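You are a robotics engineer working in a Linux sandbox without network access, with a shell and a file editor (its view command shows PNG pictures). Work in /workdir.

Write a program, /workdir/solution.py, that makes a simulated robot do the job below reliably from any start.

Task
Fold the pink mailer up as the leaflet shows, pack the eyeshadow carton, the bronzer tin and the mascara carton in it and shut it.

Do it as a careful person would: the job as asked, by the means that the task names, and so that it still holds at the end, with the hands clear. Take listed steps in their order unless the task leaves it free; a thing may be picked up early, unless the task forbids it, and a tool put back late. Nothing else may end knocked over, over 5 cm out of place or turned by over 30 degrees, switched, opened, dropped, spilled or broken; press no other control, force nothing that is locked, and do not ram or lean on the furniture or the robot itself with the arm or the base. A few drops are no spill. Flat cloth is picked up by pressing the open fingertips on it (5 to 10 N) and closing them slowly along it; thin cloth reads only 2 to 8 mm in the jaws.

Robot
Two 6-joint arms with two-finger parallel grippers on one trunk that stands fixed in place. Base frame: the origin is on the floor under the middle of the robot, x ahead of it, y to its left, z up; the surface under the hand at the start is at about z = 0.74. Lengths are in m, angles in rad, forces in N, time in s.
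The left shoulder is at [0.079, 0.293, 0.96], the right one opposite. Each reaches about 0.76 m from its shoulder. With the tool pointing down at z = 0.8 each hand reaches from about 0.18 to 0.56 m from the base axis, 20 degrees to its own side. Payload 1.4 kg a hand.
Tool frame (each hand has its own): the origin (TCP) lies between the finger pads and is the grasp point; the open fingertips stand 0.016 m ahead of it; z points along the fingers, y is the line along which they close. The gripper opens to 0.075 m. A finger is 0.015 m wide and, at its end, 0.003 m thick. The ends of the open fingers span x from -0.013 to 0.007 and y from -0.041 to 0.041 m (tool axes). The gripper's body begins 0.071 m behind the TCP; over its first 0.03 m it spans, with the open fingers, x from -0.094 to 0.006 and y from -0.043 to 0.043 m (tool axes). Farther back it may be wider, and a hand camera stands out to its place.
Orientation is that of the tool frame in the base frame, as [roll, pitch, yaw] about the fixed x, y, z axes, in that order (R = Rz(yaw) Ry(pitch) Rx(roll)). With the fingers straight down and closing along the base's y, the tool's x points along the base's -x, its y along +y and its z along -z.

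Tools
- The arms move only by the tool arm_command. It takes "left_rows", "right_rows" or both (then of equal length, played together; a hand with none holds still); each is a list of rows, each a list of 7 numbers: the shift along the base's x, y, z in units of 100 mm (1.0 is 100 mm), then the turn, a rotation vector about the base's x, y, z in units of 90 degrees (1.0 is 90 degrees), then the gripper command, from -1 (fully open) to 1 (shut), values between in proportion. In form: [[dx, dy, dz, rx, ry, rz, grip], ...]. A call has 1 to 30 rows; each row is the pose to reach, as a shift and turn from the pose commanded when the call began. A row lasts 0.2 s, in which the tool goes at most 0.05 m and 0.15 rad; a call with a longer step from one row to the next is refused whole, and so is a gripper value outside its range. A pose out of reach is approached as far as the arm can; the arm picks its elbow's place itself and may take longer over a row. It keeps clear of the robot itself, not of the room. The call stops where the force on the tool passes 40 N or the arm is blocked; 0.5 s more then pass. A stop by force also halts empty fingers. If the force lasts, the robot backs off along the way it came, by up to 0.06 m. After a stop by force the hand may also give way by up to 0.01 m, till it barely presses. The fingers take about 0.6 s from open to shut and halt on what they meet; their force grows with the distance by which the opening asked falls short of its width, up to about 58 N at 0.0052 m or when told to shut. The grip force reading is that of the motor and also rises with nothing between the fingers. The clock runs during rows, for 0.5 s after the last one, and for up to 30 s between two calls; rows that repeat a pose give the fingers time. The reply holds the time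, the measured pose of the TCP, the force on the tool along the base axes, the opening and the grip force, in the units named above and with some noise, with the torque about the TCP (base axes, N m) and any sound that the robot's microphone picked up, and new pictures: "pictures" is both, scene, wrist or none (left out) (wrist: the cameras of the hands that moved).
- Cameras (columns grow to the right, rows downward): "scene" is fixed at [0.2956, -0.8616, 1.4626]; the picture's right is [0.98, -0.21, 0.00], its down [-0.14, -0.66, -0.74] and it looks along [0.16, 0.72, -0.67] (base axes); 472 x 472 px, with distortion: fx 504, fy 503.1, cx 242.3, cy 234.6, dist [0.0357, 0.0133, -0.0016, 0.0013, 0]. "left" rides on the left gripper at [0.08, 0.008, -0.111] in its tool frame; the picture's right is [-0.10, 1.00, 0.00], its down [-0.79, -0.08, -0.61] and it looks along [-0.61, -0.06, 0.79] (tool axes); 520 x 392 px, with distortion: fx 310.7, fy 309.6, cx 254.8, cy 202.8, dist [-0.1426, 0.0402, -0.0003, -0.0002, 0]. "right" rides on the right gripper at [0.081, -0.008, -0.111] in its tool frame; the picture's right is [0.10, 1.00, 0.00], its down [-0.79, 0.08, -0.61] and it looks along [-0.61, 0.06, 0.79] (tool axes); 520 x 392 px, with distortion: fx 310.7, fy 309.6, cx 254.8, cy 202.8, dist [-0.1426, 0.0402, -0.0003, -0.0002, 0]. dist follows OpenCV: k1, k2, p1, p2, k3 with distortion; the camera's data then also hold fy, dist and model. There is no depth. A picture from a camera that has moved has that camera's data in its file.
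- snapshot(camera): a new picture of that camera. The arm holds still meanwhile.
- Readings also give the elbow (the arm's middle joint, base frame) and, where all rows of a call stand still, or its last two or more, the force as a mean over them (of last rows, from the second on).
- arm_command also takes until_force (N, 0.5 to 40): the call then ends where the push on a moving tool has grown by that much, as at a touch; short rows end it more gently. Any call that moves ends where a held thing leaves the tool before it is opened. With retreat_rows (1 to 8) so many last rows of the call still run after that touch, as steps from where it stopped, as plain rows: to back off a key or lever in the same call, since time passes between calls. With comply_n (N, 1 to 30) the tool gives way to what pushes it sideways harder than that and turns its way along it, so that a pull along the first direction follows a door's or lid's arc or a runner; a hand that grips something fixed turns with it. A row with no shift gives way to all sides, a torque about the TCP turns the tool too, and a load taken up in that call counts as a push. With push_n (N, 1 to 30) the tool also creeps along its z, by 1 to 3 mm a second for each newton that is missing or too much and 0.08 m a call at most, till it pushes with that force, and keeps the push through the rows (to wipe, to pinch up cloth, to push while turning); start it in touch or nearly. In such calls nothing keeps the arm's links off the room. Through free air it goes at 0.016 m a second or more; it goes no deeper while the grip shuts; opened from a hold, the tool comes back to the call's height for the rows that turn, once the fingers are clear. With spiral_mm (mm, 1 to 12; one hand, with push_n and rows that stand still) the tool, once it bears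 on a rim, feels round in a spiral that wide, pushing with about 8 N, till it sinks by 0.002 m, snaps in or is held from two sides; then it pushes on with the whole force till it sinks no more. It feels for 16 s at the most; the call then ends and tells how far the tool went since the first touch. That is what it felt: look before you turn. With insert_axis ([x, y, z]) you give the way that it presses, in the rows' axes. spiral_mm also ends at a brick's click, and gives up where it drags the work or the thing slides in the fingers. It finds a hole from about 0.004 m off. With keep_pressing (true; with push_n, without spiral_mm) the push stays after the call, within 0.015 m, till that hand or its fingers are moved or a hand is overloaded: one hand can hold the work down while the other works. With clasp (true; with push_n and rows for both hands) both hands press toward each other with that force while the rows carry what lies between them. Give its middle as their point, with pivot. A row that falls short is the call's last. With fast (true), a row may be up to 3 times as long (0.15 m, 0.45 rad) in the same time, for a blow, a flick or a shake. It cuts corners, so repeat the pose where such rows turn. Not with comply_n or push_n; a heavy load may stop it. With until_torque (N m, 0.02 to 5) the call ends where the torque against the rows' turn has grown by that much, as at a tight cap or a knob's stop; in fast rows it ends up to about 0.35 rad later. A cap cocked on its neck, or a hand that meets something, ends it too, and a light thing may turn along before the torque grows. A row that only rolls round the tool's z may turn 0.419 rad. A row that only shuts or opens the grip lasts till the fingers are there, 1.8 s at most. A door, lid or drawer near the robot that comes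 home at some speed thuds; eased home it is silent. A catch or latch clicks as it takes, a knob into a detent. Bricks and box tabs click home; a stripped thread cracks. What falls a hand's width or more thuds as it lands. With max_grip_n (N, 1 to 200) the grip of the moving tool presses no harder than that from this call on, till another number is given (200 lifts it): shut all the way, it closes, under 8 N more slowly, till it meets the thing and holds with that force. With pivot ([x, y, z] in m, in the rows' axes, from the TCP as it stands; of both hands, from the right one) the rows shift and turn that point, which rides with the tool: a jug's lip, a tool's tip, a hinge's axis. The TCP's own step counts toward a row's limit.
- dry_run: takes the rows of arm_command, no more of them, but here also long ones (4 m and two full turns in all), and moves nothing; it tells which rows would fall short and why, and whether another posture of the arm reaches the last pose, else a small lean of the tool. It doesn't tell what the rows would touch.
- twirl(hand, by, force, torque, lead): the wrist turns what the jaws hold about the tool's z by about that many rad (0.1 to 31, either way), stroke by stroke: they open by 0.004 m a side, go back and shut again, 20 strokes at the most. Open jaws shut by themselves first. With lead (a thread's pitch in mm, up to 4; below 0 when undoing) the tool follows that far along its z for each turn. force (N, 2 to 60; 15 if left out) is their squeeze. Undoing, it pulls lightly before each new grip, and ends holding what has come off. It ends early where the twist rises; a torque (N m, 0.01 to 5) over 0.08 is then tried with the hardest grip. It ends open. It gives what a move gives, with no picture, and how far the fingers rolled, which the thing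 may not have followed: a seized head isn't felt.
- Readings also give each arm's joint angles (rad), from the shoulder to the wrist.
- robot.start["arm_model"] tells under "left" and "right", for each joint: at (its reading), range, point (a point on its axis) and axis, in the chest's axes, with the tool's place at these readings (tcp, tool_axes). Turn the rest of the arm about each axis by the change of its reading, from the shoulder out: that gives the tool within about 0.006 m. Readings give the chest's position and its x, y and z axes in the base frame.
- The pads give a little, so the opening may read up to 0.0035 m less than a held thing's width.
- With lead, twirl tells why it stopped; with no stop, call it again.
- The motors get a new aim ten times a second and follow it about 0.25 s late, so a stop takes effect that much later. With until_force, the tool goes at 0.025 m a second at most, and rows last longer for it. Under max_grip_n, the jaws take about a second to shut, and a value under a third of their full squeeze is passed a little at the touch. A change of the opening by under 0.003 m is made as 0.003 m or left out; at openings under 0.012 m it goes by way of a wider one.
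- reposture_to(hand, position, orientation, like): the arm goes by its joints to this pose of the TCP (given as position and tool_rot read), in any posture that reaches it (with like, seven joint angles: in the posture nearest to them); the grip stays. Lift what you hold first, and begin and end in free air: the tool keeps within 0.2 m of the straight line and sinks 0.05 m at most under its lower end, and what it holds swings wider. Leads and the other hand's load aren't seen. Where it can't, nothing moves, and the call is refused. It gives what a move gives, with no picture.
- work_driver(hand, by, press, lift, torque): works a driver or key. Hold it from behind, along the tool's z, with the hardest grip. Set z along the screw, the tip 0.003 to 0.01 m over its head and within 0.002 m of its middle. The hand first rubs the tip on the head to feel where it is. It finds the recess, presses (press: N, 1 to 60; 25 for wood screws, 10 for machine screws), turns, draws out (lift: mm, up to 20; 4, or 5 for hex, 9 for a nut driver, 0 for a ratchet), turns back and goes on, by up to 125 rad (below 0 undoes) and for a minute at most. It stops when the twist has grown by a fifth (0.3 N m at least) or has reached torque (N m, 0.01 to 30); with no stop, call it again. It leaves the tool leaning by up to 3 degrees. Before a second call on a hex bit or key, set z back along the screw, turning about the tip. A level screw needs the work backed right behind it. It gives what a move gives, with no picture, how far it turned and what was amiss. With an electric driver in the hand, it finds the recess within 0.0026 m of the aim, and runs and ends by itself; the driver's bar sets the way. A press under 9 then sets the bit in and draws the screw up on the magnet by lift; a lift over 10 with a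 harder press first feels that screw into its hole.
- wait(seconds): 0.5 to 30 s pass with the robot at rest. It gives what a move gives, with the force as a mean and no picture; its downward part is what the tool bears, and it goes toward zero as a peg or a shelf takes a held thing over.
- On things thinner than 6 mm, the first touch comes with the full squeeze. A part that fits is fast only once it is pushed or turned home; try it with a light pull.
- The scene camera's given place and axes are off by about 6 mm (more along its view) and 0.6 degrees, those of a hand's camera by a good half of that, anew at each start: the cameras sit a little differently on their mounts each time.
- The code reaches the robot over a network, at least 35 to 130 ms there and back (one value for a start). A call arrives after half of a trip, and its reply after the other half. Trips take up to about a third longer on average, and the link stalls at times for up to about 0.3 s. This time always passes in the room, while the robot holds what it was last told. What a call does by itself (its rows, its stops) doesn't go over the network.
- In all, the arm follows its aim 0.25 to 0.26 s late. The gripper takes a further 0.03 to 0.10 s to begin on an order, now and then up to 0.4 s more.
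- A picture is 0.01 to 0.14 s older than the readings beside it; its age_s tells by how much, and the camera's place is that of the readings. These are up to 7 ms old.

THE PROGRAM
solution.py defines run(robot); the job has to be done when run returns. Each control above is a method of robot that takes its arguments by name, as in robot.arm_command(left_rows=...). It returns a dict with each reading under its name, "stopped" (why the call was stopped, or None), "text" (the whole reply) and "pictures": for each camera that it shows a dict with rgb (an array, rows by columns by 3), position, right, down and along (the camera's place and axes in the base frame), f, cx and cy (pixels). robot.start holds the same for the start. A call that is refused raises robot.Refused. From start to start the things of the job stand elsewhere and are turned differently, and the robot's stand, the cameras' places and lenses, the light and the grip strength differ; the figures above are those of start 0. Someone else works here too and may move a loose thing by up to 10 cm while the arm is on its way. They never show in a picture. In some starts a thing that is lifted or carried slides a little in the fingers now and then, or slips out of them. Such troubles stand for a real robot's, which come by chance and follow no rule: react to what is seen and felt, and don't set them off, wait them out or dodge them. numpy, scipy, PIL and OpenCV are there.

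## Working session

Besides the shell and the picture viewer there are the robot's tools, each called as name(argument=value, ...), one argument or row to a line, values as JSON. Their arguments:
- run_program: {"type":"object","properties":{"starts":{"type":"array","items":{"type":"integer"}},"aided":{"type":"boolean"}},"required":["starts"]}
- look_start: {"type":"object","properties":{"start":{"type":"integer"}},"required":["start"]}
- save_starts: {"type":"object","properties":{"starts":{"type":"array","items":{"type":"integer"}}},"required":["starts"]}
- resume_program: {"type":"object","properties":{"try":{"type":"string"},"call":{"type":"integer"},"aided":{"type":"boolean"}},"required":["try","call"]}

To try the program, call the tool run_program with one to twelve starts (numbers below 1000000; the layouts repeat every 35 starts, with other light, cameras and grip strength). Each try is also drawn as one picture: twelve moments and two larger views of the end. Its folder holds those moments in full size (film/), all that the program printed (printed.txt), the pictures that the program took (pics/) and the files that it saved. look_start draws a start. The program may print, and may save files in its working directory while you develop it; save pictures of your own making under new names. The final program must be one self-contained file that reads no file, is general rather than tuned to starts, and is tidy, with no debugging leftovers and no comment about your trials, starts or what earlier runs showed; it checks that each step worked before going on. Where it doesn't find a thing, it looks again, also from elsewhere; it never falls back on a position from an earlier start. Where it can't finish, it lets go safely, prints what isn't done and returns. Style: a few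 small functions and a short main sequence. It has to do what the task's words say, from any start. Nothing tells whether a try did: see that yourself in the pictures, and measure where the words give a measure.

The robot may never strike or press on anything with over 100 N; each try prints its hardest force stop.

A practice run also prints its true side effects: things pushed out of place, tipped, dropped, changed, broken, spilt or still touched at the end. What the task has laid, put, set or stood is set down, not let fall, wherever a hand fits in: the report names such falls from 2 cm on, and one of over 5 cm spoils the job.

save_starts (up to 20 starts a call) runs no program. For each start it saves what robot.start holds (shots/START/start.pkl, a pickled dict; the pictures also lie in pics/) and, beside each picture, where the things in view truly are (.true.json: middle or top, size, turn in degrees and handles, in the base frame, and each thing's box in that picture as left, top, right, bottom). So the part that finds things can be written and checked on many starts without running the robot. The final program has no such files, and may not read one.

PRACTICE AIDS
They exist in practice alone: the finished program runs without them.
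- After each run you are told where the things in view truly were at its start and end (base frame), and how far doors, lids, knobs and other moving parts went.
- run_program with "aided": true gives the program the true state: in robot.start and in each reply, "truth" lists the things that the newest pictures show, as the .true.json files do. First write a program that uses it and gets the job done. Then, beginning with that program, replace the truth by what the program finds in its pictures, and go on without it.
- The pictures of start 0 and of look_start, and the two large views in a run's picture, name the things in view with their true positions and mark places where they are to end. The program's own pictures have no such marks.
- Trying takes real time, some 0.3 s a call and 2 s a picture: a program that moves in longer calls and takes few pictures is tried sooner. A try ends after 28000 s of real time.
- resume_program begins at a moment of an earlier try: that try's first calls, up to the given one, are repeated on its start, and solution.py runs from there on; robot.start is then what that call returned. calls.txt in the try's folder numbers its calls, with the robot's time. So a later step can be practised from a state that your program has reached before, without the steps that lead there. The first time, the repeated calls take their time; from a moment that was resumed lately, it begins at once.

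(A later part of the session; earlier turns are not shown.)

run_program(
  starts=[51,60,2,3,5,7,8,9],
  aided=true,
)

```text
start 51: the program ran to its end; ended at 1472 s after 608 calls; force stops 0; side effects: none; picture: runs/075_start51/film.png
truly, at the start (base frame, m): pink mailer middle [0.329, -0.028, 0.741], turned -77.0 degrees; eyeshadow carton middle [0.259, 0.306, 0.748], turned 174.0 degrees; pink mailer inside top [0.332, -0.028, 0.743], turned -77.0 degrees; bronzer tin middle [0.431, 0.3, 0.748], turned 150.0 degrees; mascara carton middle [0.296, -0.439, 0.749], turned -146.0 degrees; pink mailer right outer wall middle [0.358, -0.159, 0.741], turned to -0.0 degrees (shut 90.0, open 0.0); pink mailer right front ear middle [0.267, -0.166, 0.741], turned to -0.0 degrees (shut 90.0, open 0.0); pink mailer front wall middle [0.239, -0.049, 0.741], turned to 0.0 degrees (shut 90.0, open 0.0); pink mailer right wall top middle [0.367, -0.197, 0.741], turned to 0.0 degrees (shut 90.0, open 0.0); pink mailer right back ear middle [0.444, -0.125, 0.741], turned to 0.0 degrees (shut 90.0, open 0.0); pink mailer back wall middle [0.418, -0.008, 0.741], turned to -0.0 degrees (shut 90.0, open 0.0); pink mailer right inner wall middle [0.376, -0.234, 0.741], turned to 0.0 degrees (shut 90.0, open 0.0); pink mailer left inner wall middle [0.282, 0.177, 0.741], turned to 0.0 degrees (shut 90.0, open 0.0); pink mailer left wall top middle [0.29, 0.14, 0.741], turned to 0.0 degrees (shut 90.0, open 0.0); pink mailer left outer wall middle [0.299, 0.102, 0.741], turned to -0.0 degrees (shut 90.0, open 0.0); pink mailer left back ear middle [0.39, 0.109, 0.741], turned to 0.0 degrees (shut 90.0, open 0.0)
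truly, at the end (base frame, m): pink mailer right wall top middle [0.384, -0.102, 0.813], turned to 90.4 degrees (shut 90.0, open 0.0); pink mailer left wall top middle [0.376, 0.088, 0.813], turned to 89.8 degrees (shut 90.0, open 0.0); pink mailer right outer wall middle [0.384, -0.106, 0.777], turned to 89.6 degrees (shut 90.0, open 0.0); pink mailer left outer wall middle [0.376, 0.091, 0.777], turned to 89.6 degrees (shut 90.0, open 0.0); pink mailer right inner wall middle [0.383, -0.099, 0.778], turned to 89.1 degrees (shut 90.0, open 0.0); pink mailer right lid wing middle [0.385, -0.093, 0.784], turned to 92.8 degrees (shut 90.0, open 0.0); pink mailer left inner wall middle [0.376, 0.084, 0.778], turned to 89.6 degrees (shut 90.0, open 0.0); pink mailer left lid wing middle [0.378, 0.079, 0.784], turned to 91.2 degrees (shut 90.0, open 0.0); pink mailer lid middle [0.38, -0.007, 0.81], turned to 91.4 degrees (shut 90.0, open 0.0); pink mailer front wall middle [0.323, -0.009, 0.777], turned to 89.3 degrees (shut 90.0, open 0.0); red t-shirt middle [0.502, 0.564, 0.784], its own corners (two of the hem, then the upper outer ends) [[0.51, 0.47, 0.743], [0.484, 0.574, 0.742], [0.631, 0.483, 0.752], [0.443, 0.495, 0.741]], the middle of its top edge [0.534, 0.674, 0.745], 12% lying open
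truly, parts that move: pink mailer right outer wall turns from 90 (shut) to 0 (open) degrees: -0 at the start, -0 to 90.4 on the way, 89.6 at the end; pink mailer right front ear turns from 90 (shut) to 0 (open) degrees: -0 at the start, -28.7 to 157.8 on the way, 89.5 at the end; pink mailer front wall turns from 90 (shut) to 0 (open) degrees: 0 at the start, 0 to 147.4 on the way, 89.3 at the end; pink mailer right wall top turns from 90 (shut) to 0 (open) degrees: 0 at the start, -0.1 to 99.3 on the way, 90.4 at the end; pink mailer right back ear turns from 90 (shut) to 0 (open) degrees: 0 at the start, -62.7 to 156.2 on the way, 89.5 at the end; pink mailer back wall turns from 90 (shut) to 0 (open) degrees: -0 at the start, -0.3 to 157.6 on the way, 91.1 at the end; pink mailer right inner wall turns from 90 (shut) to 0 (open) degrees: 0 at the start, -0.4 to 106.4 on the way, 89.1 at the end; pink mailer left inner wall turns from 90 (shut) to 0 (open) degrees: 0 at the start, -0.1 to 110.1 on the way, 89.6 at the end
[s0 call 53 t=77]
[s1 call 142 t=267]
[s2 call 233 t=525]
[s3 call 270 t=631]
[s4 call 344 t=861]
[s5 call 382 t=948]
[s6 call 442 t=1096]
[s7 call 506 t=1225]
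[s8 call 528 t=1265]
[s9 call 550 t=1303]
[s10 call 596 t=1429]
[s11 call 608 t=1472]
DONE

start 60: the program ran to its end; ended at 1353 s after 568 calls; force stops 0; side effects: none; picture: runs/075_start60/film.png
truly, at the start (base frame, m): pink mailer middle [0.286, -0.059, 0.741], turned -74.0 degrees; eyeshadow carton middle [0.325, 0.337, 0.748], turned -82.0 degrees; pink mailer inside top [0.29, -0.058, 0.743], turned -74.0 degrees; bronzer tin middle [0.464, 0.262, 0.748], turned 4.0 degrees; mascara carton middle [0.375, -0.383, 0.749], turned -95.0 degrees; pink mailer right outer wall middle [0.323, -0.188, 0.741], turned to -0.0 degrees (shut 90.0, open 0.0); pink mailer back wall middle [0.375, -0.034, 0.741], turned to -0.0 degrees (shut 90.0, open 0.0); pink mailer right back ear middle [0.406, -0.15, 0.741], turned to 0.0 degrees (shut 90.0, open 0.0); pink mailer front wall middle [0.198, -0.085, 0.741], turned to 0.0 degrees (shut 90.0, open 0.0); pink mailer right wall top middle [0.334, -0.226, 0.741], turned to 0.0 degrees (shut 90.0, open 0.0); pink mailer right front ear middle [0.232, -0.2, 0.741], turned to -0.0 degrees (shut 90.0, open 0.0); pink mailer right inner wall middle [0.344, -0.262, 0.741], turned to 0.0 degrees (shut 90.0, open 0.0); pink mailer left inner wall middle [0.228, 0.143, 0.741], turned to 0.0 degrees (shut 90.0, open 0.0); pink mailer lid middle [0.461, -0.009, 0.741], turned to -0.0 degrees (shut 90.0, open 0.0); pink mailer left wall top middle [0.238, 0.107, 0.741], turned to 0.0 degrees (shut 90.0, open 0.0); pink mailer left back ear middle [0.34, 0.081, 0.741], turned to 0.0 degrees (shut 90.0, open 0.0)
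truly, at the end (base frame, m): pink mailer right wall top middle [0.372, -0.105, 0.813], turned to 89.9 degrees (shut 90.0, open 0.0); pink mailer left wall top middle [0.378, 0.086, 0.813], turned to 90.1 degrees (shut 90.0, open 0.0); pink mailer right outer wall middle [0.372, -0.108, 0.777], turned to 89.6 degrees (shut 90.0, open 0.0); pink mailer left outer wall middle [0.378, 0.089, 0.777], turned to 89.6 degrees (shut 90.0, open 0.0); pink mailer right inner wall middle [0.372, -0.101, 0.778], turned to 89.5 degrees (shut 90.0, open 0.0); pink mailer left inner wall middle [0.378, 0.082, 0.778], turned to 89.3 degrees (shut 90.0, open 0.0); pink mailer left lid wing middle [0.38, 0.077, 0.784], turned to 90.4 degrees (shut 90.0, open 0.0); pink mailer lid middle [0.375, -0.01, 0.81], turned to 91.5 degrees (shut 90.0, open 0.0); pink mailer front wall middle [0.318, -0.008, 0.777], turned to 89.4 degrees (shut 90.0, open 0.0); red t-shirt middle [0.502, 0.513, 0.783], its own corners (two of the hem, then the upper outer ends) [[0.51, 0.42, 0.743], [0.484, 0.524, 0.742], [0.632, 0.433, 0.752], [0.443, 0.445, 0.741]], the middle of its top edge [0.534, 0.624, 0.745], 12% lying open
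truly, parts that move: pink mailer right outer wall turns from 90 (shut) to 0 (open) degrees: -0 at the start, -0 to 90.4 on the way, 89.6 at the end; pink mailer back wall turns from 90 (shut) to 0 (open) degrees: -0 at the start, -0.2 to 158.7 on the way, 90.9 at the end; pink mailer right back ear turns from 90 (shut) to 0 (open) degrees: 0 at the start, -66.3 to 162.7 on the way, 89.5 at the end; pink mailer front wall turns from 90 (shut) to 0 (open) degrees: 0 at the start, 0 to 147.4 on the way, 89.4 at the end; pink mailer right wall top turns from 90 (shut) to 0 (open) degrees: 0 at the start, -0.1 to 99.2 on the way, 89.9 at the end; pink mailer right front ear turns from 90 (shut) to 0 (open) degrees: -0 at the start, -28.7 to 160.3 on the way, 89.5 at the end; pink mailer right inner wall turns from 90 (shut) to 0 (open) degrees: 0 at the start, 0 to 107.4 on the way, 89.5 at the end; pink mailer left inner wall turns from 90 (shut) to 0 (open) degrees: 0 at the start, 0 to 110.1 on the way, 89.3 at the end
[s0 call 52 t=72]
64 TROUBLE the mascara carton is not in the fingers
[s1 call 132 t=247]
[s2 call 208 t=456]
[s3 call 245 t=559]
[s4 call 319 t=783]
[s5 call 357 t=867]
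[s6 call 421 t=1024]
[s7 call 456 t=1091]
[s8 call 478 t=1131]
[s9 call 500 t=1170]
[s10 call 556 t=1311]
[s11 call 568 t=1353]
DONE

start 2: the program ran to its end; ended at 1331 s after 550 calls; force stops 0; side effects: none; picture: runs/075_start2/film.png
truly, at the start (base frame, m): pink mailer middle [0.412, -0.009, 0.741], turned -116.0 degrees; eyeshadow carton middle [0.324, 0.308, 0.748], turned 45.0 degrees; pink mailer inside top [0.416, -0.011, 0.743], turned -116.0 degrees; bronzer tin middle [0.429, 0.309, 0.748], turned 126.0 degrees; mascara carton middle [0.431, -0.353, 0.749], turned -179.0 degrees; pink mailer right outer wall middle [0.353, -0.129, 0.741], turned to -0.0 degrees (shut 90.0, open 0.0); pink mailer right front ear middle [0.278, -0.077, 0.741], turned to -0.0 degrees (shut 90.0, open 0.0); pink mailer right wall top middle [0.335, -0.164, 0.741], turned to 0.0 degrees (shut 90.0, open 0.0); pink mailer right inner wall middle [0.318, -0.198, 0.741], turned to 0.0 degrees (shut 90.0, open 0.0); pink mailer front wall middle [0.33, 0.032, 0.741], turned to 0.0 degrees (shut 90.0, open 0.0); pink mailer right back ear middle [0.44, -0.157, 0.741], turned to 0.0 degrees (shut 90.0, open 0.0); pink mailer back wall middle [0.495, -0.05, 0.741], turned to -0.0 degrees (shut 90.0, open 0.0); pink mailer left front ear middle [0.384, 0.139, 0.741], turned to -0.0 degrees (shut 90.0, open 0.0); pink mailer right lid wing middle [0.525, -0.192, 0.741], turned to 0.0 degrees (shut 90.0, open 0.0); pink mailer left outer wall middle [0.472, 0.111, 0.741], turned to -0.0 degrees (shut 90.0, open 0.0); pink mailer lid middle [0.576, -0.09, 0.741], turned to -0.0 degrees (shut 90.0, open 0.0)
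truly, at the end (base frame, m): pink mailer left wall top middle [0.376, 0.097, 0.813], turned to 90.2 degrees (shut 90.0, open 0.0); pink mailer right wall top middle [0.394, -0.092, 0.813], turned to 90.3 degrees (shut 90.0, open 0.0); pink mailer left outer wall middle [0.376, 0.1, 0.777], turned to 89.6 degrees (shut 90.0, open 0.0); pink mailer right outer wall middle [0.394, -0.096, 0.777], turned to 89.6 degrees (shut 90.0, open 0.0); pink mailer left inner wall middle [0.377, 0.093, 0.778], turned to 89.2 degrees (shut 90.0, open 0.0); pink mailer left lid wing middle [0.379, 0.088, 0.784], turned to 92.8 degrees (shut 90.0, open 0.0); pink mailer right inner wall middle [0.393, -0.089, 0.778], turned to 89.1 degrees (shut 90.0, open 0.0); pink mailer right lid wing middle [0.395, -0.084, 0.784], turned to 90.3 degrees (shut 90.0, open 0.0); pink mailer lid middle [0.385, 0.002, 0.81], turned to 91.4 degrees (shut 90.0, open 0.0); pink mailer front wall middle [0.328, -0.003, 0.777], turned to 89.3 degrees (shut 90.0, open 0.0); pink mailer back wall middle [0.441, 0.007, 0.777], turned to 91.0 degrees (shut 90.0, open 0.0); red t-shirt middle [0.553, 0.564, 0.784], its own corners (two of the hem, then the upper outer ends) [[0.56, 0.47, 0.743], [0.534, 0.574, 0.742], [0.681, 0.483, 0.752], [0.493, 0.495, 0.741]], the middle of its top edge [0.584, 0.674, 0.745], 12% lying open
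truly, parts that move: pink mailer right outer wall turns from 90 (shut) to 0 (open) degrees: -0 at the start, -0 to 90.4 on the way, 89.6 at the end; pink mailer right front ear turns from 90 (shut) to 0 (open) degrees: -0 at the start, -48.7 to 155.8 on the way, 89.5 at the end; pink mailer right wall top turns from 90 (shut) to 0 (open) degrees: 0 at the start, -0.1 to 99.4 on the way, 90.3 at the end; pink mailer right inner wall turns from 90 (shut) to 0 (open) degrees: 0 at the start, 0 to 107.2 on the way, 89.1 at the end; pink mailer front wall turns from 90 (shut) to 0 (open) degrees: 0 at the start, 0 to 152.4 on the way, 89.3 at the end; pink mailer right back ear turns from 90 (shut) to 0 (open) degrees: 0 at the start, -33.9 to 155.1 on the way, 89.5 at the end; pink mailer back wall turns from 90 (shut) to 0 (open) degrees: -0 at the start, -0.8 to 149.7 on the way, 91 at the end; pink mailer left front ear turns from 90 (shut) to 0 (open) degrees: -0 at the start, -48.7 to 155 on the way, 89.5 at the end
[s0 call 53 t=76]
[s1 call 95 t=170]
[s2 call 169 t=376]
[s3 call 206 t=480]
[s4 call 280 t=704]
[s5 call 318 t=790]
[s6 call 379 t=944]
[s7 call 448 t=1084]
[s8 call 470 t=1123]
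[s9 call 492 t=1163]
[s10 call 538 t=1289]
[s11 call 550 t=1331]
DONE

start 3: the program ran to its end; ended at 1453 s after 608 calls; force stops 1, the hardest at 40 N; side effects: none; picture: runs/075_start3/film.png
truly, at the start (base frame, m): pink mailer middle [0.345, -0.035, 0.741], turned -63.0 degrees; eyeshadow carton middle [0.272, 0.34, 0.748], turned 72.0 degrees; pink mailer inside top [0.348, -0.034, 0.743], turned -63.0 degrees; bronzer tin middle [0.422, 0.288, 0.748], turned -6.0 degrees; mascara carton middle [0.43, -0.327, 0.749], turned 34.0 degrees; pink mailer left back ear middle [0.37, 0.113, 0.741], turned to 0.0 degrees (shut 90.0, open 0.0); pink mailer left lid wing middle [0.455, 0.149, 0.741], turned to 0.0 degrees (shut 90.0, open 0.0); pink mailer left inner wall middle [0.248, 0.152, 0.741], turned to 0.0 degrees (shut 90.0, open 0.0); pink mailer front wall middle [0.263, -0.077, 0.741], turned to 0.0 degrees (shut 90.0, open 0.0); pink mailer left wall top middle [0.266, 0.118, 0.741], turned to 0.0 degrees (shut 90.0, open 0.0); pink mailer left outer wall middle [0.283, 0.084, 0.741], turned to -0.0 degrees (shut 90.0, open 0.0); pink mailer left front ear middle [0.209, 0.03, 0.741], turned to -0.0 degrees (shut 90.0, open 0.0); pink mailer right front ear middle [0.319, -0.184, 0.741], turned to -0.0 degrees (shut 90.0, open 0.0); pink mailer right outer wall middle [0.406, -0.155, 0.741], turned to -0.0 degrees (shut 90.0, open 0.0); pink mailer back wall middle [0.427, 0.007, 0.741], turned to -0.0 degrees (shut 90.0, open 0.0); pink mailer lid middle [0.507, 0.048, 0.741], turned to -0.0 degrees (shut 90.0, open 0.0)
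truly, at the end (base frame, m): pink mailer right wall top middle [0.381, -0.1, 0.812], turned to 90.7 degrees (shut 90.0, open 0.0); pink mailer left wall top middle [0.37, 0.09, 0.813], turned to 89.9 degrees (shut 90.0, open 0.0); pink mailer right outer wall middle [0.381, -0.103, 0.777], turned to 89.6 degrees (shut 90.0, open 0.0); pink mailer left outer wall middle [0.37, 0.094, 0.777], turned to 89.6 degrees (shut 90.0, open 0.0); pink mailer right inner wall middle [0.381, -0.096, 0.777], turned to 88.7 degrees (shut 90.0, open 0.0); pink mailer right lid wing middle [0.382, -0.09, 0.784], turned to 93.1 degrees (shut 90.0, open 0.0); pink mailer left inner wall middle [0.371, 0.087, 0.778], turned to 89.5 degrees (shut 90.0, open 0.0); pink mailer left lid wing middle [0.373, 0.082, 0.784], turned to 90.9 degrees (shut 90.0, open 0.0); pink mailer lid middle [0.376, -0.005, 0.81], turned to 91.4 degrees (shut 90.0, open 0.0); pink mailer front wall middle [0.319, -0.008, 0.777], turned to 89.4 degrees (shut 90.0, open 0.0); red t-shirt middle [0.553, 0.564, 0.784], its own corners (two of the hem, then the upper outer ends) [[0.56, 0.47, 0.743], [0.534, 0.574, 0.742], [0.681, 0.483, 0.752], [0.493, 0.495, 0.741]], the middle of its top edge [0.584, 0.674, 0.745], 12% lying open
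truly, parts that move: pink mailer left back ear turns from 90 (shut) to 0 (open) degrees: 0 at the start, -47.1 to 157.7 on the way, 89.5 at the end; pink mailer left lid wing turns from 90 (shut) to 0 (open) degrees: 0 at the start, 0 to 153.3 on the way, 90.9 at the end; pink mailer left inner wall turns from 90 (shut) to 0 (open) degrees: 0 at the start, -0.1 to 110.9 on the way, 89.5 at the end; pink mailer front wall turns from 90 (shut) to 0 (open) degrees: 0 at the start, 0 to 150.1 on the way, 89.4 at the end; pink mailer left wall top turns from 90 (shut) to 0 (open) degrees: 0 at the start, -0.2 to 90.2 on the way, 89.9 at the end; pink mailer left outer wall turns from 90 (shut) to 0 (open) degrees: -0 at the start, -0.1 to 90.9 on the way, 89.6 at the end; pink mailer left front ear turns from 90 (shut) to 0 (open) degrees: -0 at the start, -40.2 to 153.3 on the way, 89.5 at the end; pink mailer right front ear turns from 90 (shut) to 0 (open) degrees: -0 at the start, -40.2 to 158.2 on the way, 89.5 at the end
[s0 call 53 t=77]
[s1 call 112 t=210]
178 TROUBLE stopped in row 10 (right hand): the force on the tool passed its limit at 40 N (the readings are from 
[s2 call 234 t=517]
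[s3 call 271 t=620]
[s4 call 345 t=844]
[s5 call 383 t=929]
[s6 call 437 t=1062]
[s7 call 506 t=1207]
[s8 call 528 t=1246]
[s9 call 550 t=1284]
[s10 call 596 t=1410]
[s11 call 608 t=1453]
DONE

start 5: the program ran to its end; ended at 1324 s after 531 calls; force stops 1, the hardest at 40 N; side effects: none; picture: runs/075_start5/film.png
truly, at the start (base frame, m): pink mailer middle [0.442, -0.018, 0.741], turned -83.0 degrees; eyeshadow carton middle [0.399, 0.402, 0.748], turned 70.0 degrees; pink mailer inside top [0.446, -0.017, 0.743], turned -83.0 degrees; bronzer tin middle [0.559, 0.346, 0.748], turned 148.0 degrees; mascara carton middle [0.457, -0.338, 0.749], turned 53.0 degrees; pink mailer right front ear middle [0.368, -0.148, 0.741], turned to -0.0 degrees (shut 90.0, open 0.0); pink mailer left inner wall middle [0.416, 0.192, 0.741], turned to 0.0 degrees (shut 90.0, open 0.0); pink mailer front wall middle [0.351, -0.029, 0.741], turned to 0.0 degrees (shut 90.0, open 0.0); pink mailer left wall top middle [0.421, 0.154, 0.741], turned to 0.0 degrees (shut 90.0, open 0.0); pink mailer right outer wall middle [0.459, -0.151, 0.741], turned to -0.0 degrees (shut 90.0, open 0.0); pink mailer left outer wall middle [0.426, 0.115, 0.741], turned to -0.0 degrees (shut 90.0, open 0.0); pink mailer right wall top middle [0.464, -0.189, 0.741], turned to 0.0 degrees (shut 90.0, open 0.0); pink mailer left front ear middle [0.337, 0.09, 0.741], turned to -0.0 degrees (shut 90.0, open 0.0); pink mailer right inner wall middle [0.469, -0.227, 0.741], turned to 0.0 degrees (shut 90.0, open 0.0); pink mailer left back ear middle [0.517, 0.113, 0.741], turned to 0.0 degrees (shut 90.0, open 0.0); pink mailer right back ear middle [0.547, -0.126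, 0.741], turned to 0.0 degrees (shut 90.0, open 0.0)
truly, at the end (base frame, m): pink mailer left wall top middle [0.375, 0.088, 0.812], turned to 90.6 degrees (shut 90.0, open 0.0); pink mailer right wall top middle [0.385, -0.102, 0.813], turned to 90.1 degrees (shut 90.0, open 0.0); pink mailer left outer wall middle [0.375, 0.091, 0.777], turned to 89.6 degrees (shut 90.0, open 0.0); pink mailer left inner wall middle [0.376, 0.084, 0.777], turned to 88.8 degrees (shut 90.0, open 0.0); pink mailer right outer wall middle [0.386, -0.106, 0.777], turned to 89.6 degrees (shut 90.0, open 0.0); pink mailer left lid wing middle [0.378, 0.079, 0.784], turned to 91.5 degrees (shut 90.0, open 0.0); pink mailer right inner wall middle [0.385, -0.099, 0.778], turned to 89.4 degrees (shut 90.0, open 0.0); pink mailer lid middle [0.381, -0.007, 0.81], turned to 91.4 degrees (shut 90.0, open 0.0); pink mailer front wall middle [0.324, -0.01, 0.777], turned to 89.3 degrees (shut 90.0, open 0.0); pink mailer back wall middle [0.436, -0.004, 0.777], turned to 91.0 degrees (shut 90.0, open 0.0)
truly, parts that move: pink mailer right front ear turns from 90 (shut) to 0 (open) degrees: -0 at the start, -40.5 to 158.3 on the way, 89.6 at the end; pink mailer left inner wall turns from 90 (shut) to 0 (open) degrees: 0 at the start, 0 to 113.2 on the way, 88.8 at the end; pink mailer front wall turns from 90 (shut) to 0 (open) degrees: 0 at the start, 0 to 150.2 on the way, 89.3 at the end; pink mailer left wall top turns from 90 (shut) to 0 (open) degrees: 0 at the start, -0.2 to 91.8 on the way, 90.6 at the end; pink mailer right outer wall turns from 90 (shut) to 0 (open) degrees: -0 at the start, -0.1 to 90.4 on the way, 89.6 at the end; pink mailer left outer wall turns from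 90 (shut) to 0 (open) degrees: -0 at the start, -0.2 to 91.5 on the way, 89.6 at the end; pink mailer right wall top turns from 90 (shut) to 0 (open) degrees: 0 at the start, -0.1 to 99.3 on the way, 90.1 at the end; pink mailer left front ear turns from 90 (shut) to 0 (open) degrees: -0 at the start, -40.5 to 155.7 on the way, 89.6 at the end
[s0 call 53 t=78]
[s1 call 78 t=137]
[s2 call 171 t=396]
[s3 call 198 t=481]
[s4 call 272 t=708]
298 TROUBLE stopped in row 7 (left hand): the force on the tool passed its limit at 40 N (the readings are from af
[s5 call 329 t=827]
[s6 call 377 t=956]
[s7 call 429 t=1066]
[s8 call 451 t=1111]
[s9 call 473 t=1152]
[s10 call 519 t=1281]
[s11 call 531 t=1324]
DONE

start 7: the program ran to its end; ended at 1283 s after 533 calls; force stops 1, the hardest at 40 N; side effects: none; picture: runs/075_start7/film.png
truly, at the start (base frame, m): pink mailer middle [0.378, -0.119, 0.741], turned -127.0 degrees; eyeshadow carton middle [0.341, 0.176, 0.748], turned -56.0 degrees; pink mailer inside top [0.382, -0.122, 0.743], turned -127.0 degrees; bronzer tin middle [0.48, 0.23, 0.748], turned 20.0 degrees; mascara carton middle [0.385, -0.444, 0.749], turned -122.0 degrees; pink mailer left front ear middle [0.378, 0.031, 0.741], turned to -0.0 degrees (shut 90.0, open 0.0); pink mailer front wall middle [0.305, -0.064, 0.741], turned to 0.0 degrees (shut 90.0, open 0.0); pink mailer right outer wall middle [0.298, -0.227, 0.741], turned to -0.0 degrees (shut 90.0, open 0.0); pink mailer right front ear middle [0.234, -0.161, 0.741], turned to -0.0 degrees (shut 90.0, open 0.0); pink mailer right wall top middle [0.275, -0.258, 0.741], turned to -0.0 degrees (shut 90.0, open 0.0); pink mailer left outer wall middle [0.459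, -0.012, 0.741], turned to -0.0 degrees (shut 90.0, open 0.0); pink mailer right inner wall middle [0.252, -0.288, 0.741], turned to 0.0 degrees (shut 90.0, open 0.0); pink mailer left wall top middle [0.482, 0.019, 0.741], turned to 0.0 degrees (shut 90.0, open 0.0); pink mailer right back ear middle [0.379, -0.27, 0.741], turned to 0.0 degrees (shut 90.0, open 0.0); pink mailer left inner wall middle [0.505, 0.049, 0.741], turned to 0.0 degrees (shut 90.0, open 0.0); pink mailer back wall middle [0.452, -0.175, 0.741], turned to -0.0 degrees (shut 90.0, open 0.0)
truly, at the end (base frame, m): pink mailer right wall top middle [0.39, -0.089, 0.812], turned to 90.8 degrees (shut 90.0, open 0.0); pink mailer left wall top middle [0.379, 0.101, 0.813], turned to 89.0 degrees (shut 90.0, open 0.0); pink mailer right outer wall middle [0.39, -0.093, 0.777], turned to 89.6 degrees (shut 90.0, open 0.0); pink mailer left outer wall middle [0.379, 0.104, 0.777], turned to 89.6 degrees (shut 90.0, open 0.0); pink mailer right inner wall middle [0.389, -0.086, 0.777], turned to 88.6 degrees (shut 90.0, open 0.0); pink mailer left inner wall middle [0.379, 0.097, 0.778], turned to 90.4 degrees (shut 90.0, open 0.0); pink mailer left lid wing middle [0.382, 0.092, 0.784], turned to 91.8 degrees (shut 90.0, open 0.0); pink mailer lid middle [0.385, 0.006, 0.81], turned to 91.5 degrees (shut 90.0, open 0.0); pink mailer front wall middle [0.328, 0.003, 0.777], turned to 89.4 degrees (shut 90.0, open 0.0); pink mailer back wall middle [0.44, 0.009, 0.777], turned to 90.9 degrees (shut 90.0, open 0.0); red t-shirt middle [0.604, 0.439, 0.776], its own corners (two of the hem, then the upper outer ends) [[0.629, 0.356, 0.742], [0.587, 0.452, 0.743], [0.747, 0.395, 0.753], [0.559,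 0.365, 0.741]], the middle of its top edge [0.621, 0.57, 0.744], 12% lying open
truly, parts that move: pink mailer left front ear turns from 90 (shut) to 0 (open) degrees: -0 at the start, -45.2 to 159.1 on the way, 89.5 at the end; pink mailer front wall turns from 90 (shut) to 0 (open) degrees: 0 at the start, 0 to 151.5 on the way, 89.4 at the end; pink mailer right outer wall turns from 90 (shut) to 0 (open) degrees: -0 at the start, -0.1 to 90.4 on the way, 89.6 at the end; pink mailer right front ear turns from 90 (shut) to 0 (open) degrees: -0 at the start, -45.2 to 154.3 on the way, 89.5 at the end; pink mailer right wall top turns from 90 (shut) to 0 (open) degrees: -0 at the start, -0.1 to 99.1 on the way, 90.8 at the end; pink mailer left outer wall turns from 90 (shut) to 0 (open) degrees: -0 at the start, -0.1 to 90.9 on the way, 89.6 at the end; pink mailer right inner wall turns from 90 (shut) to 0 (open) degrees: 0 at the start, -0.1 to 107.2 on the way, 88.6 at the end; pink mailer left wall top turns from 90 (shut) to 0 (open) degrees: 0 at the start, -0.3 to 90.3 on the way, 89 at the end
[s0 call 53 t=77]
[s1 call 103 t=188]
130 TROUBLE stopped in row 13 (right hand): the force on the tool passed its limit at 40 N (the readings are from 
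[s2 call 194 t=419]
[s3 call 231 t=523]
[s4 call 305 t=749]
[s5 call 343 t=836]
[s6 call 396 t=969]
[s7 call 431 t=1038]
[s8 call 453 t=1078]
[s9 call 475 t=1116]
[s10 call 521 t=1240]
[s11 call 533 t=1283]
DONE

start 8: the program ran to its end; ended at 1246 s after 514 calls; force stops 0; side effects: none; picture: runs/075_start8/film.png
truly, at the start (base frame, m): pink mailer middle [0.314, 0.037, 0.741], turned -81.0 degrees; eyeshadow carton middle [0.369, 0.34, 0.748], turned -91.0 degrees; pink mailer inside top [0.318, 0.037, 0.743], turned -81.0 degrees; bronzer tin middle [0.514, 0.428, 0.748], turned 117.0 degrees; mascara carton middle [0.369, -0.313, 0.749], turned 67.0 degrees; pink mailer left inner wall middle [0.281, 0.245, 0.741], turned to 0.0 degrees (shut 90.0, open 0.0); pink mailer right front ear middle [0.244, -0.097, 0.741], turned to -0.0 degrees (shut 90.0, open 0.0); pink mailer front wall middle [0.224, 0.022, 0.741], turned to 0.0 degrees (shut 90.0, open 0.0); pink mailer left wall top middle [0.287, 0.207, 0.741], turned to 0.0 degrees (shut 90.0, open 0.0); pink mailer right outer wall middle [0.336, -0.096, 0.741], turned to -0.0 degrees (shut 90.0, open 0.0); pink mailer left outer wall middle [0.293, 0.169, 0.741], turned to -0.0 degrees (shut 90.0, open 0.0); pink mailer right wall top middle [0.342, -0.134, 0.741], turned to 0.0 degrees (shut 90.0, open 0.0); pink mailer left back ear middle [0.385, 0.17, 0.741], turned to 0.0 degrees (shut 90.0, open 0.0); pink mailer right back ear middle [0.423, -0.067, 0.741], turned to 0.0 degrees (shut 90.0, open 0.0); pink mailer right inner wall middle [0.348, -0.172, 0.741], turned to 0.0 degrees (shut 90.0, open 0.0); pink mailer back wall middle [0.405, 0.051, 0.741], turned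 to -0.0 degrees (shut 90.0, open 0.0)
truly, at the end (base frame, m): pink mailer left wall top middle [0.379, 0.096, 0.813], turned to 90.1 degrees (shut 90.0, open 0.0); pink mailer right wall top middle [0.389, -0.095, 0.813], turned to 90.1 degrees (shut 90.0, open 0.0); pink mailer left outer wall middle [0.379, 0.099, 0.777], turned to 89.6 degrees (shut 90.0, open 0.0); pink mailer left lid wing middle [0.381, 0.088, 0.784], turned to 89.2 degrees (shut 90.0, open 0.0); pink mailer left inner wall middle [0.379, 0.092, 0.778], turned to 89.4 degrees (shut 90.0, open 0.0); pink mailer right outer wall middle [0.389, -0.098, 0.777], turned to 89.6 degrees (shut 90.0, open 0.0); pink mailer right inner wall middle [0.389, -0.091, 0.778], turned to 89.3 degrees (shut 90.0, open 0.0); pink mailer lid middle [0.384, 0.001, 0.81], turned to 91.4 degrees (shut 90.0, open 0.0); pink mailer front wall middle [0.327, -0.002, 0.777], turned to 89.3 degrees (shut 90.0, open 0.0); red t-shirt middle [0.553, 0.614, 0.784], its own corners (two of the hem, then the upper outer ends) [[0.56, 0.52, 0.743], [0.534, 0.624, 0.742], [0.681, 0.533, 0.752], [0.493, 0.545, 0.741]], the middle of its top edge [0.584, 0.724, 0.745], 12% lying open
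truly, parts that move: pink mailer left inner wall turns from 90 (shut) to 0 (open) degrees: 0 at the start, 0 to 114.2 on the way, 89.4 at the end; pink mailer right front ear turns from 90 (shut) to 0 (open) degrees: -0 at the start, -27.9 to 153.7 on the way, 89.6 at the end; pink mailer front wall turns from 90 (shut) to 0 (open) degrees: 0 at the start, 0 to 146.9 on the way, 89.3 at the end; pink mailer left wall top turns from 90 (shut) to 0 (open) degrees: 0 at the start, -0.3 to 90.4 on the way, 90.1 at the end; pink mailer right outer wall turns from 90 (shut) to 0 (open) degrees: -0 at the start, -0 to 90.4 on the way, 89.6 at the end; pink mailer left outer wall turns from 90 (shut) to 0 (open) degrees: -0 at the start, -0 to 91.1 on the way, 89.6 at the end; pink mailer right wall top turns from 90 (shut) to 0 (open) degrees: 0 at the start, -0.1 to 99.4 on the way, 90.1 at the end; pink mailer left back ear turns from 90 (shut) to 0 (open) degrees: 0 at the start, -34.4 to 158 on the way, 89.7 at the end
[s0 call 53 t=74]
[s1 call 95 t=172]
[s2 call 170 t=378]
[s3 call 197 t=460]
[s4 call 271 t=681]
[s5 call 309 t=764]
[s6 call 377 t=937]
[s7 call 412 t=1004]
[s8 call 434 t=1042]
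[s9 call 456 t=1081]
[s10 call 502 t=1204]
[s11 call 514 t=1246]
DONE

start 9: the program ran to its end; ended at 1013 s after 398 calls; force stops 0; side effects: none; picture: runs/075_start9/film.png
truly, at the start (base frame, m): pink mailer middle [0.428, -0.028, 0.741], turned -68.0 degrees; eyeshadow carton middle [0.478, 0.372, 0.748], turned -162.0 degrees; pink mailer inside top [0.432, -0.027, 0.743], turned -68.0 degrees; bronzer tin middle [0.603, 0.346, 0.748], turned -40.0 degrees; mascara carton middle [0.531, -0.422, 0.749], turned 132.0 degrees; pink mailer front wall middle [0.343, -0.063, 0.741], turned to 0.0 degrees (shut 90.0, open 0.0); pink mailer right front ear middle [0.389, -0.174, 0.741], turned to -0.0 degrees (shut 90.0, open 0.0); pink mailer left front ear middle [0.3, 0.049, 0.741], turned to -0.0 degrees (shut 90.0, open 0.0); pink mailer right outer wall middle [0.478, -0.153, 0.741], turned to -0.0 degrees (shut 90.0, open 0.0); pink mailer left outer wall middle [0.378, 0.096, 0.741], turned to -0.0 degrees (shut 90.0, open 0.0); pink mailer right wall top middle [0.493, -0.189, 0.741], turned to 0.0 degrees (shut 90.0, open 0.0); pink mailer left wall top middle [0.364, 0.132, 0.741], turned to 0.0 degrees (shut 90.0, open 0.0); pink mailer right inner wall middle [0.507, -0.224, 0.741], turned to 0.0 degrees (shut 90.0, open 0.0); pink mailer back wall middle [0.514, 0.006, 0.741], turned to -0.0 degrees (shut 90.0, open 0.0); pink mailer left inner wall middle [0.35, 0.167, 0.741], turned to 0.0 degrees (shut 90.0, open 0.0); pink mailer right back ear middle [0.557, -0.106, 0.741], turned to 0.0 degrees (shut 90.0, open 0.0)
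truly, at the end (base frame, m): pink mailer middle [0.384, 0.0, 0.741], turned -89.0 degrees; eyeshadow carton middle [0.478, 0.372, 0.748], turned -162.0 degrees; pink mailer inside top [0.388, 0.0, 0.743], turned -89.0 degrees; bronzer tin middle [0.603, 0.346, 0.748], turned -40.0 degrees; mascara carton middle [0.531, -0.422, 0.749], turned 132.0 degrees; pink mailer left lid wing middle [0.46, 0.114, 0.865], turned to 1.5 degrees (shut 90.0, open 0.0); pink mailer right lid wing middle [0.463, -0.113, 0.865], turned to 0.0 degrees (shut 90.0, open 0.0); pink mailer left inner wall middle [0.382, 0.211, 0.742], turned to 0.1 degrees (shut 90.0, open 0.0); pink mailer right inner wall middle [0.386, -0.211, 0.742], turned to 0.1 degrees (shut 90.0, open 0.0); pink mailer left wall top middle [0.382, 0.172, 0.742], turned to -0.1 degrees (shut 90.0, open 0.0); pink mailer left front ear middle [0.347, 0.097, 0.779], turned to 83.1 degrees (shut 90.0, open 0.0); pink mailer right wall top middle [0.386, -0.173, 0.742], turned to -0.1 degrees (shut 90.0, open 0.0); pink mailer right front ear middle [0.349, -0.094, 0.779], turned to 93.6 degrees (shut 90.0, open 0.0); pink mailer left outer wall middle [0.383, 0.134, 0.742], turned to 0.0 degrees (shut 90.0, open 0.0); pink mailer right outer wall middle [0.385, -0.134, 0.742], turned to 0.0 degrees (shut 90.0, open 0.0); pink mailer left back ear middle [0.421, 0.093, 0.78], turned to 94.3 degrees (shut 90.0, open 0.0)
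truly, parts that move: pink mailer front wall turns from 90 (shut) to 0 (open) degrees: 0 at the start, 0 to 147.5 on the way, 82 at the end; pink mailer right front ear turns from 90 (shut) to 0 (open) degrees: -0 at the start, -28.9 to 157.7 on the way, 93.6 at the end; pink mailer left front ear turns from 90 (shut) to 0 (open) degrees: -0 at the start, -28.9 to 157.3 on the way, 83.1 at the end; pink mailer right outer wall turns from 90 (shut) to 0 (open) degrees: -0 at the start, -2 to 0.5 on the way, 0 at the end; pink mailer left outer wall turns from 90 (shut) to 0 (open) degrees: -0 at the start, -0.2 to 2.4 on the way, 0 at the end; pink mailer right wall top turns from 90 (shut) to 0 (open) degrees: 0 at the start, -0.1 to 0 on the way, -0.1 at the end; pink mailer left wall top turns from 90 (shut) to 0 (open) degrees: 0 at the start, -0.3 to 0 on the way, -0.1 at the end; pink mailer right inner wall turns from 90 (shut) to 0 (open) degrees: 0 at the start, 0 to 0.1 on the way, 0.1 at the end
[s0 call 53 t=75]
[s1 call 61 t=95]
[s2 call 128 t=284]
[s3 call 155 t=367]
FAILED the ears a step has not worked in several tries
```

```bash
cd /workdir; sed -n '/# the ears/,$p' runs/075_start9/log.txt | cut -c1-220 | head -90
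```

```text
# the ears
158 pinched 2.6 l[  0. -66.  44.] e[ 0. -1. -2.] 
165 == 431,3,-90 err 1,1,0.0 | @442,2,0,-90,0 BW=85 FW=88
169 left front ear l[-60. -38.  19.] e[ 2. -3.  1.] FW=80 LFE=157
176 == 431,2,-90 err 1,0,-0.0 | LFE=93
180 right front ear r[ 62. -38.  18.] e[ 0. -1. -2.] RFE=157
187 == 431,3,-90 err 1,1,0.2 | RFE=94
190 pinched 2.6 l[ -1. -66.  42.] e[-1. -1. -4.] 
197 == 377,0,-90 err 1,0,-0.1 | @388,0,0,-90,0 FW=88
201 left back ear l[-59.  39.  23.] e[2. 4. 4.] @385,0,1,-89,0 BW=72 LBE=158 LFE=102
208 == 373,-1,-90 err 1,-1,-0.6 LFE:94/83 LBE:101/94 | FW=86 LBE=94 LFE=83
212 right back ear r[64. 32. 17.] e[ 3. -7. -5.] @384,0,5,-90,2 BW=42 LOW=2 RBE=130 RFE=115 ROW=-2
219 == 372,-0,-90 err 0,-0,0.4 LFE:93/83 LBE:99/94 | @384,0,1,-90,0 BW=55 FW=82 LOW=0 RBE=77 RFE=94 ROW=0
223 right back ear r[62. 48. 29.] e[0. 1. 3.] RBE=147
230 == 372,-1,-90 err -0,-1,0.3 LFE:93/83 LBE:99/94 | RBE=88
240 == 372,-0,-90 err 1,-0,-0.7 LFE:92/83 | BW=92
250 == 372,-0,-90 err 1,-0,-0.7 LFE:93/83 | 
260 == 372,-0,-90 err 1,-0,-0.7 LFE:93/83 LBE:100/94 | 
270 == 372,-1,-90 err 1,-1,-0.7 RBE:94/88 LFE:93/83 | 
280 == 372,-1,-90 err 0,-1,-0.7 RBE:93/88 LFE:93/83 | 
290 == 372,-0,-90 err 0,-0,-0.7 LFE:93/83 LBE:100/94 | 
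300 == 372,-0,-90 err 0,-0,-0.7 LFE:93/83 | 
310 == 372,-0,-90 err 1,-0,-0.7 LFE:92/83 | 
320 == 372,-1,-90 err 1,-1,-0.7 LFE:92/83 | 
330 == 372,-0,-90 err 0,-0,-0.7 LFE:92/83 | 
340 == 372,-1,-90 err 1,-1,-0.7 LFE:92/83 | 
350 == 372,-0,-90 err 1,-0,-0.6 LFE:92/83 | 
360 == 372,-0,-90 err 0,-0,-0.6 LFE:89/83 | 
370 == 372,-0,-90 err 0,-0,-0.7 LBE:100/94 | 
380 == 372,-0,-90 err 0,-0,-0.6 | 
390 == 372,-0,-90 err 0,-0,-0.6 LBE:100/94 | 
FAILED a step has not worked in several tries
```

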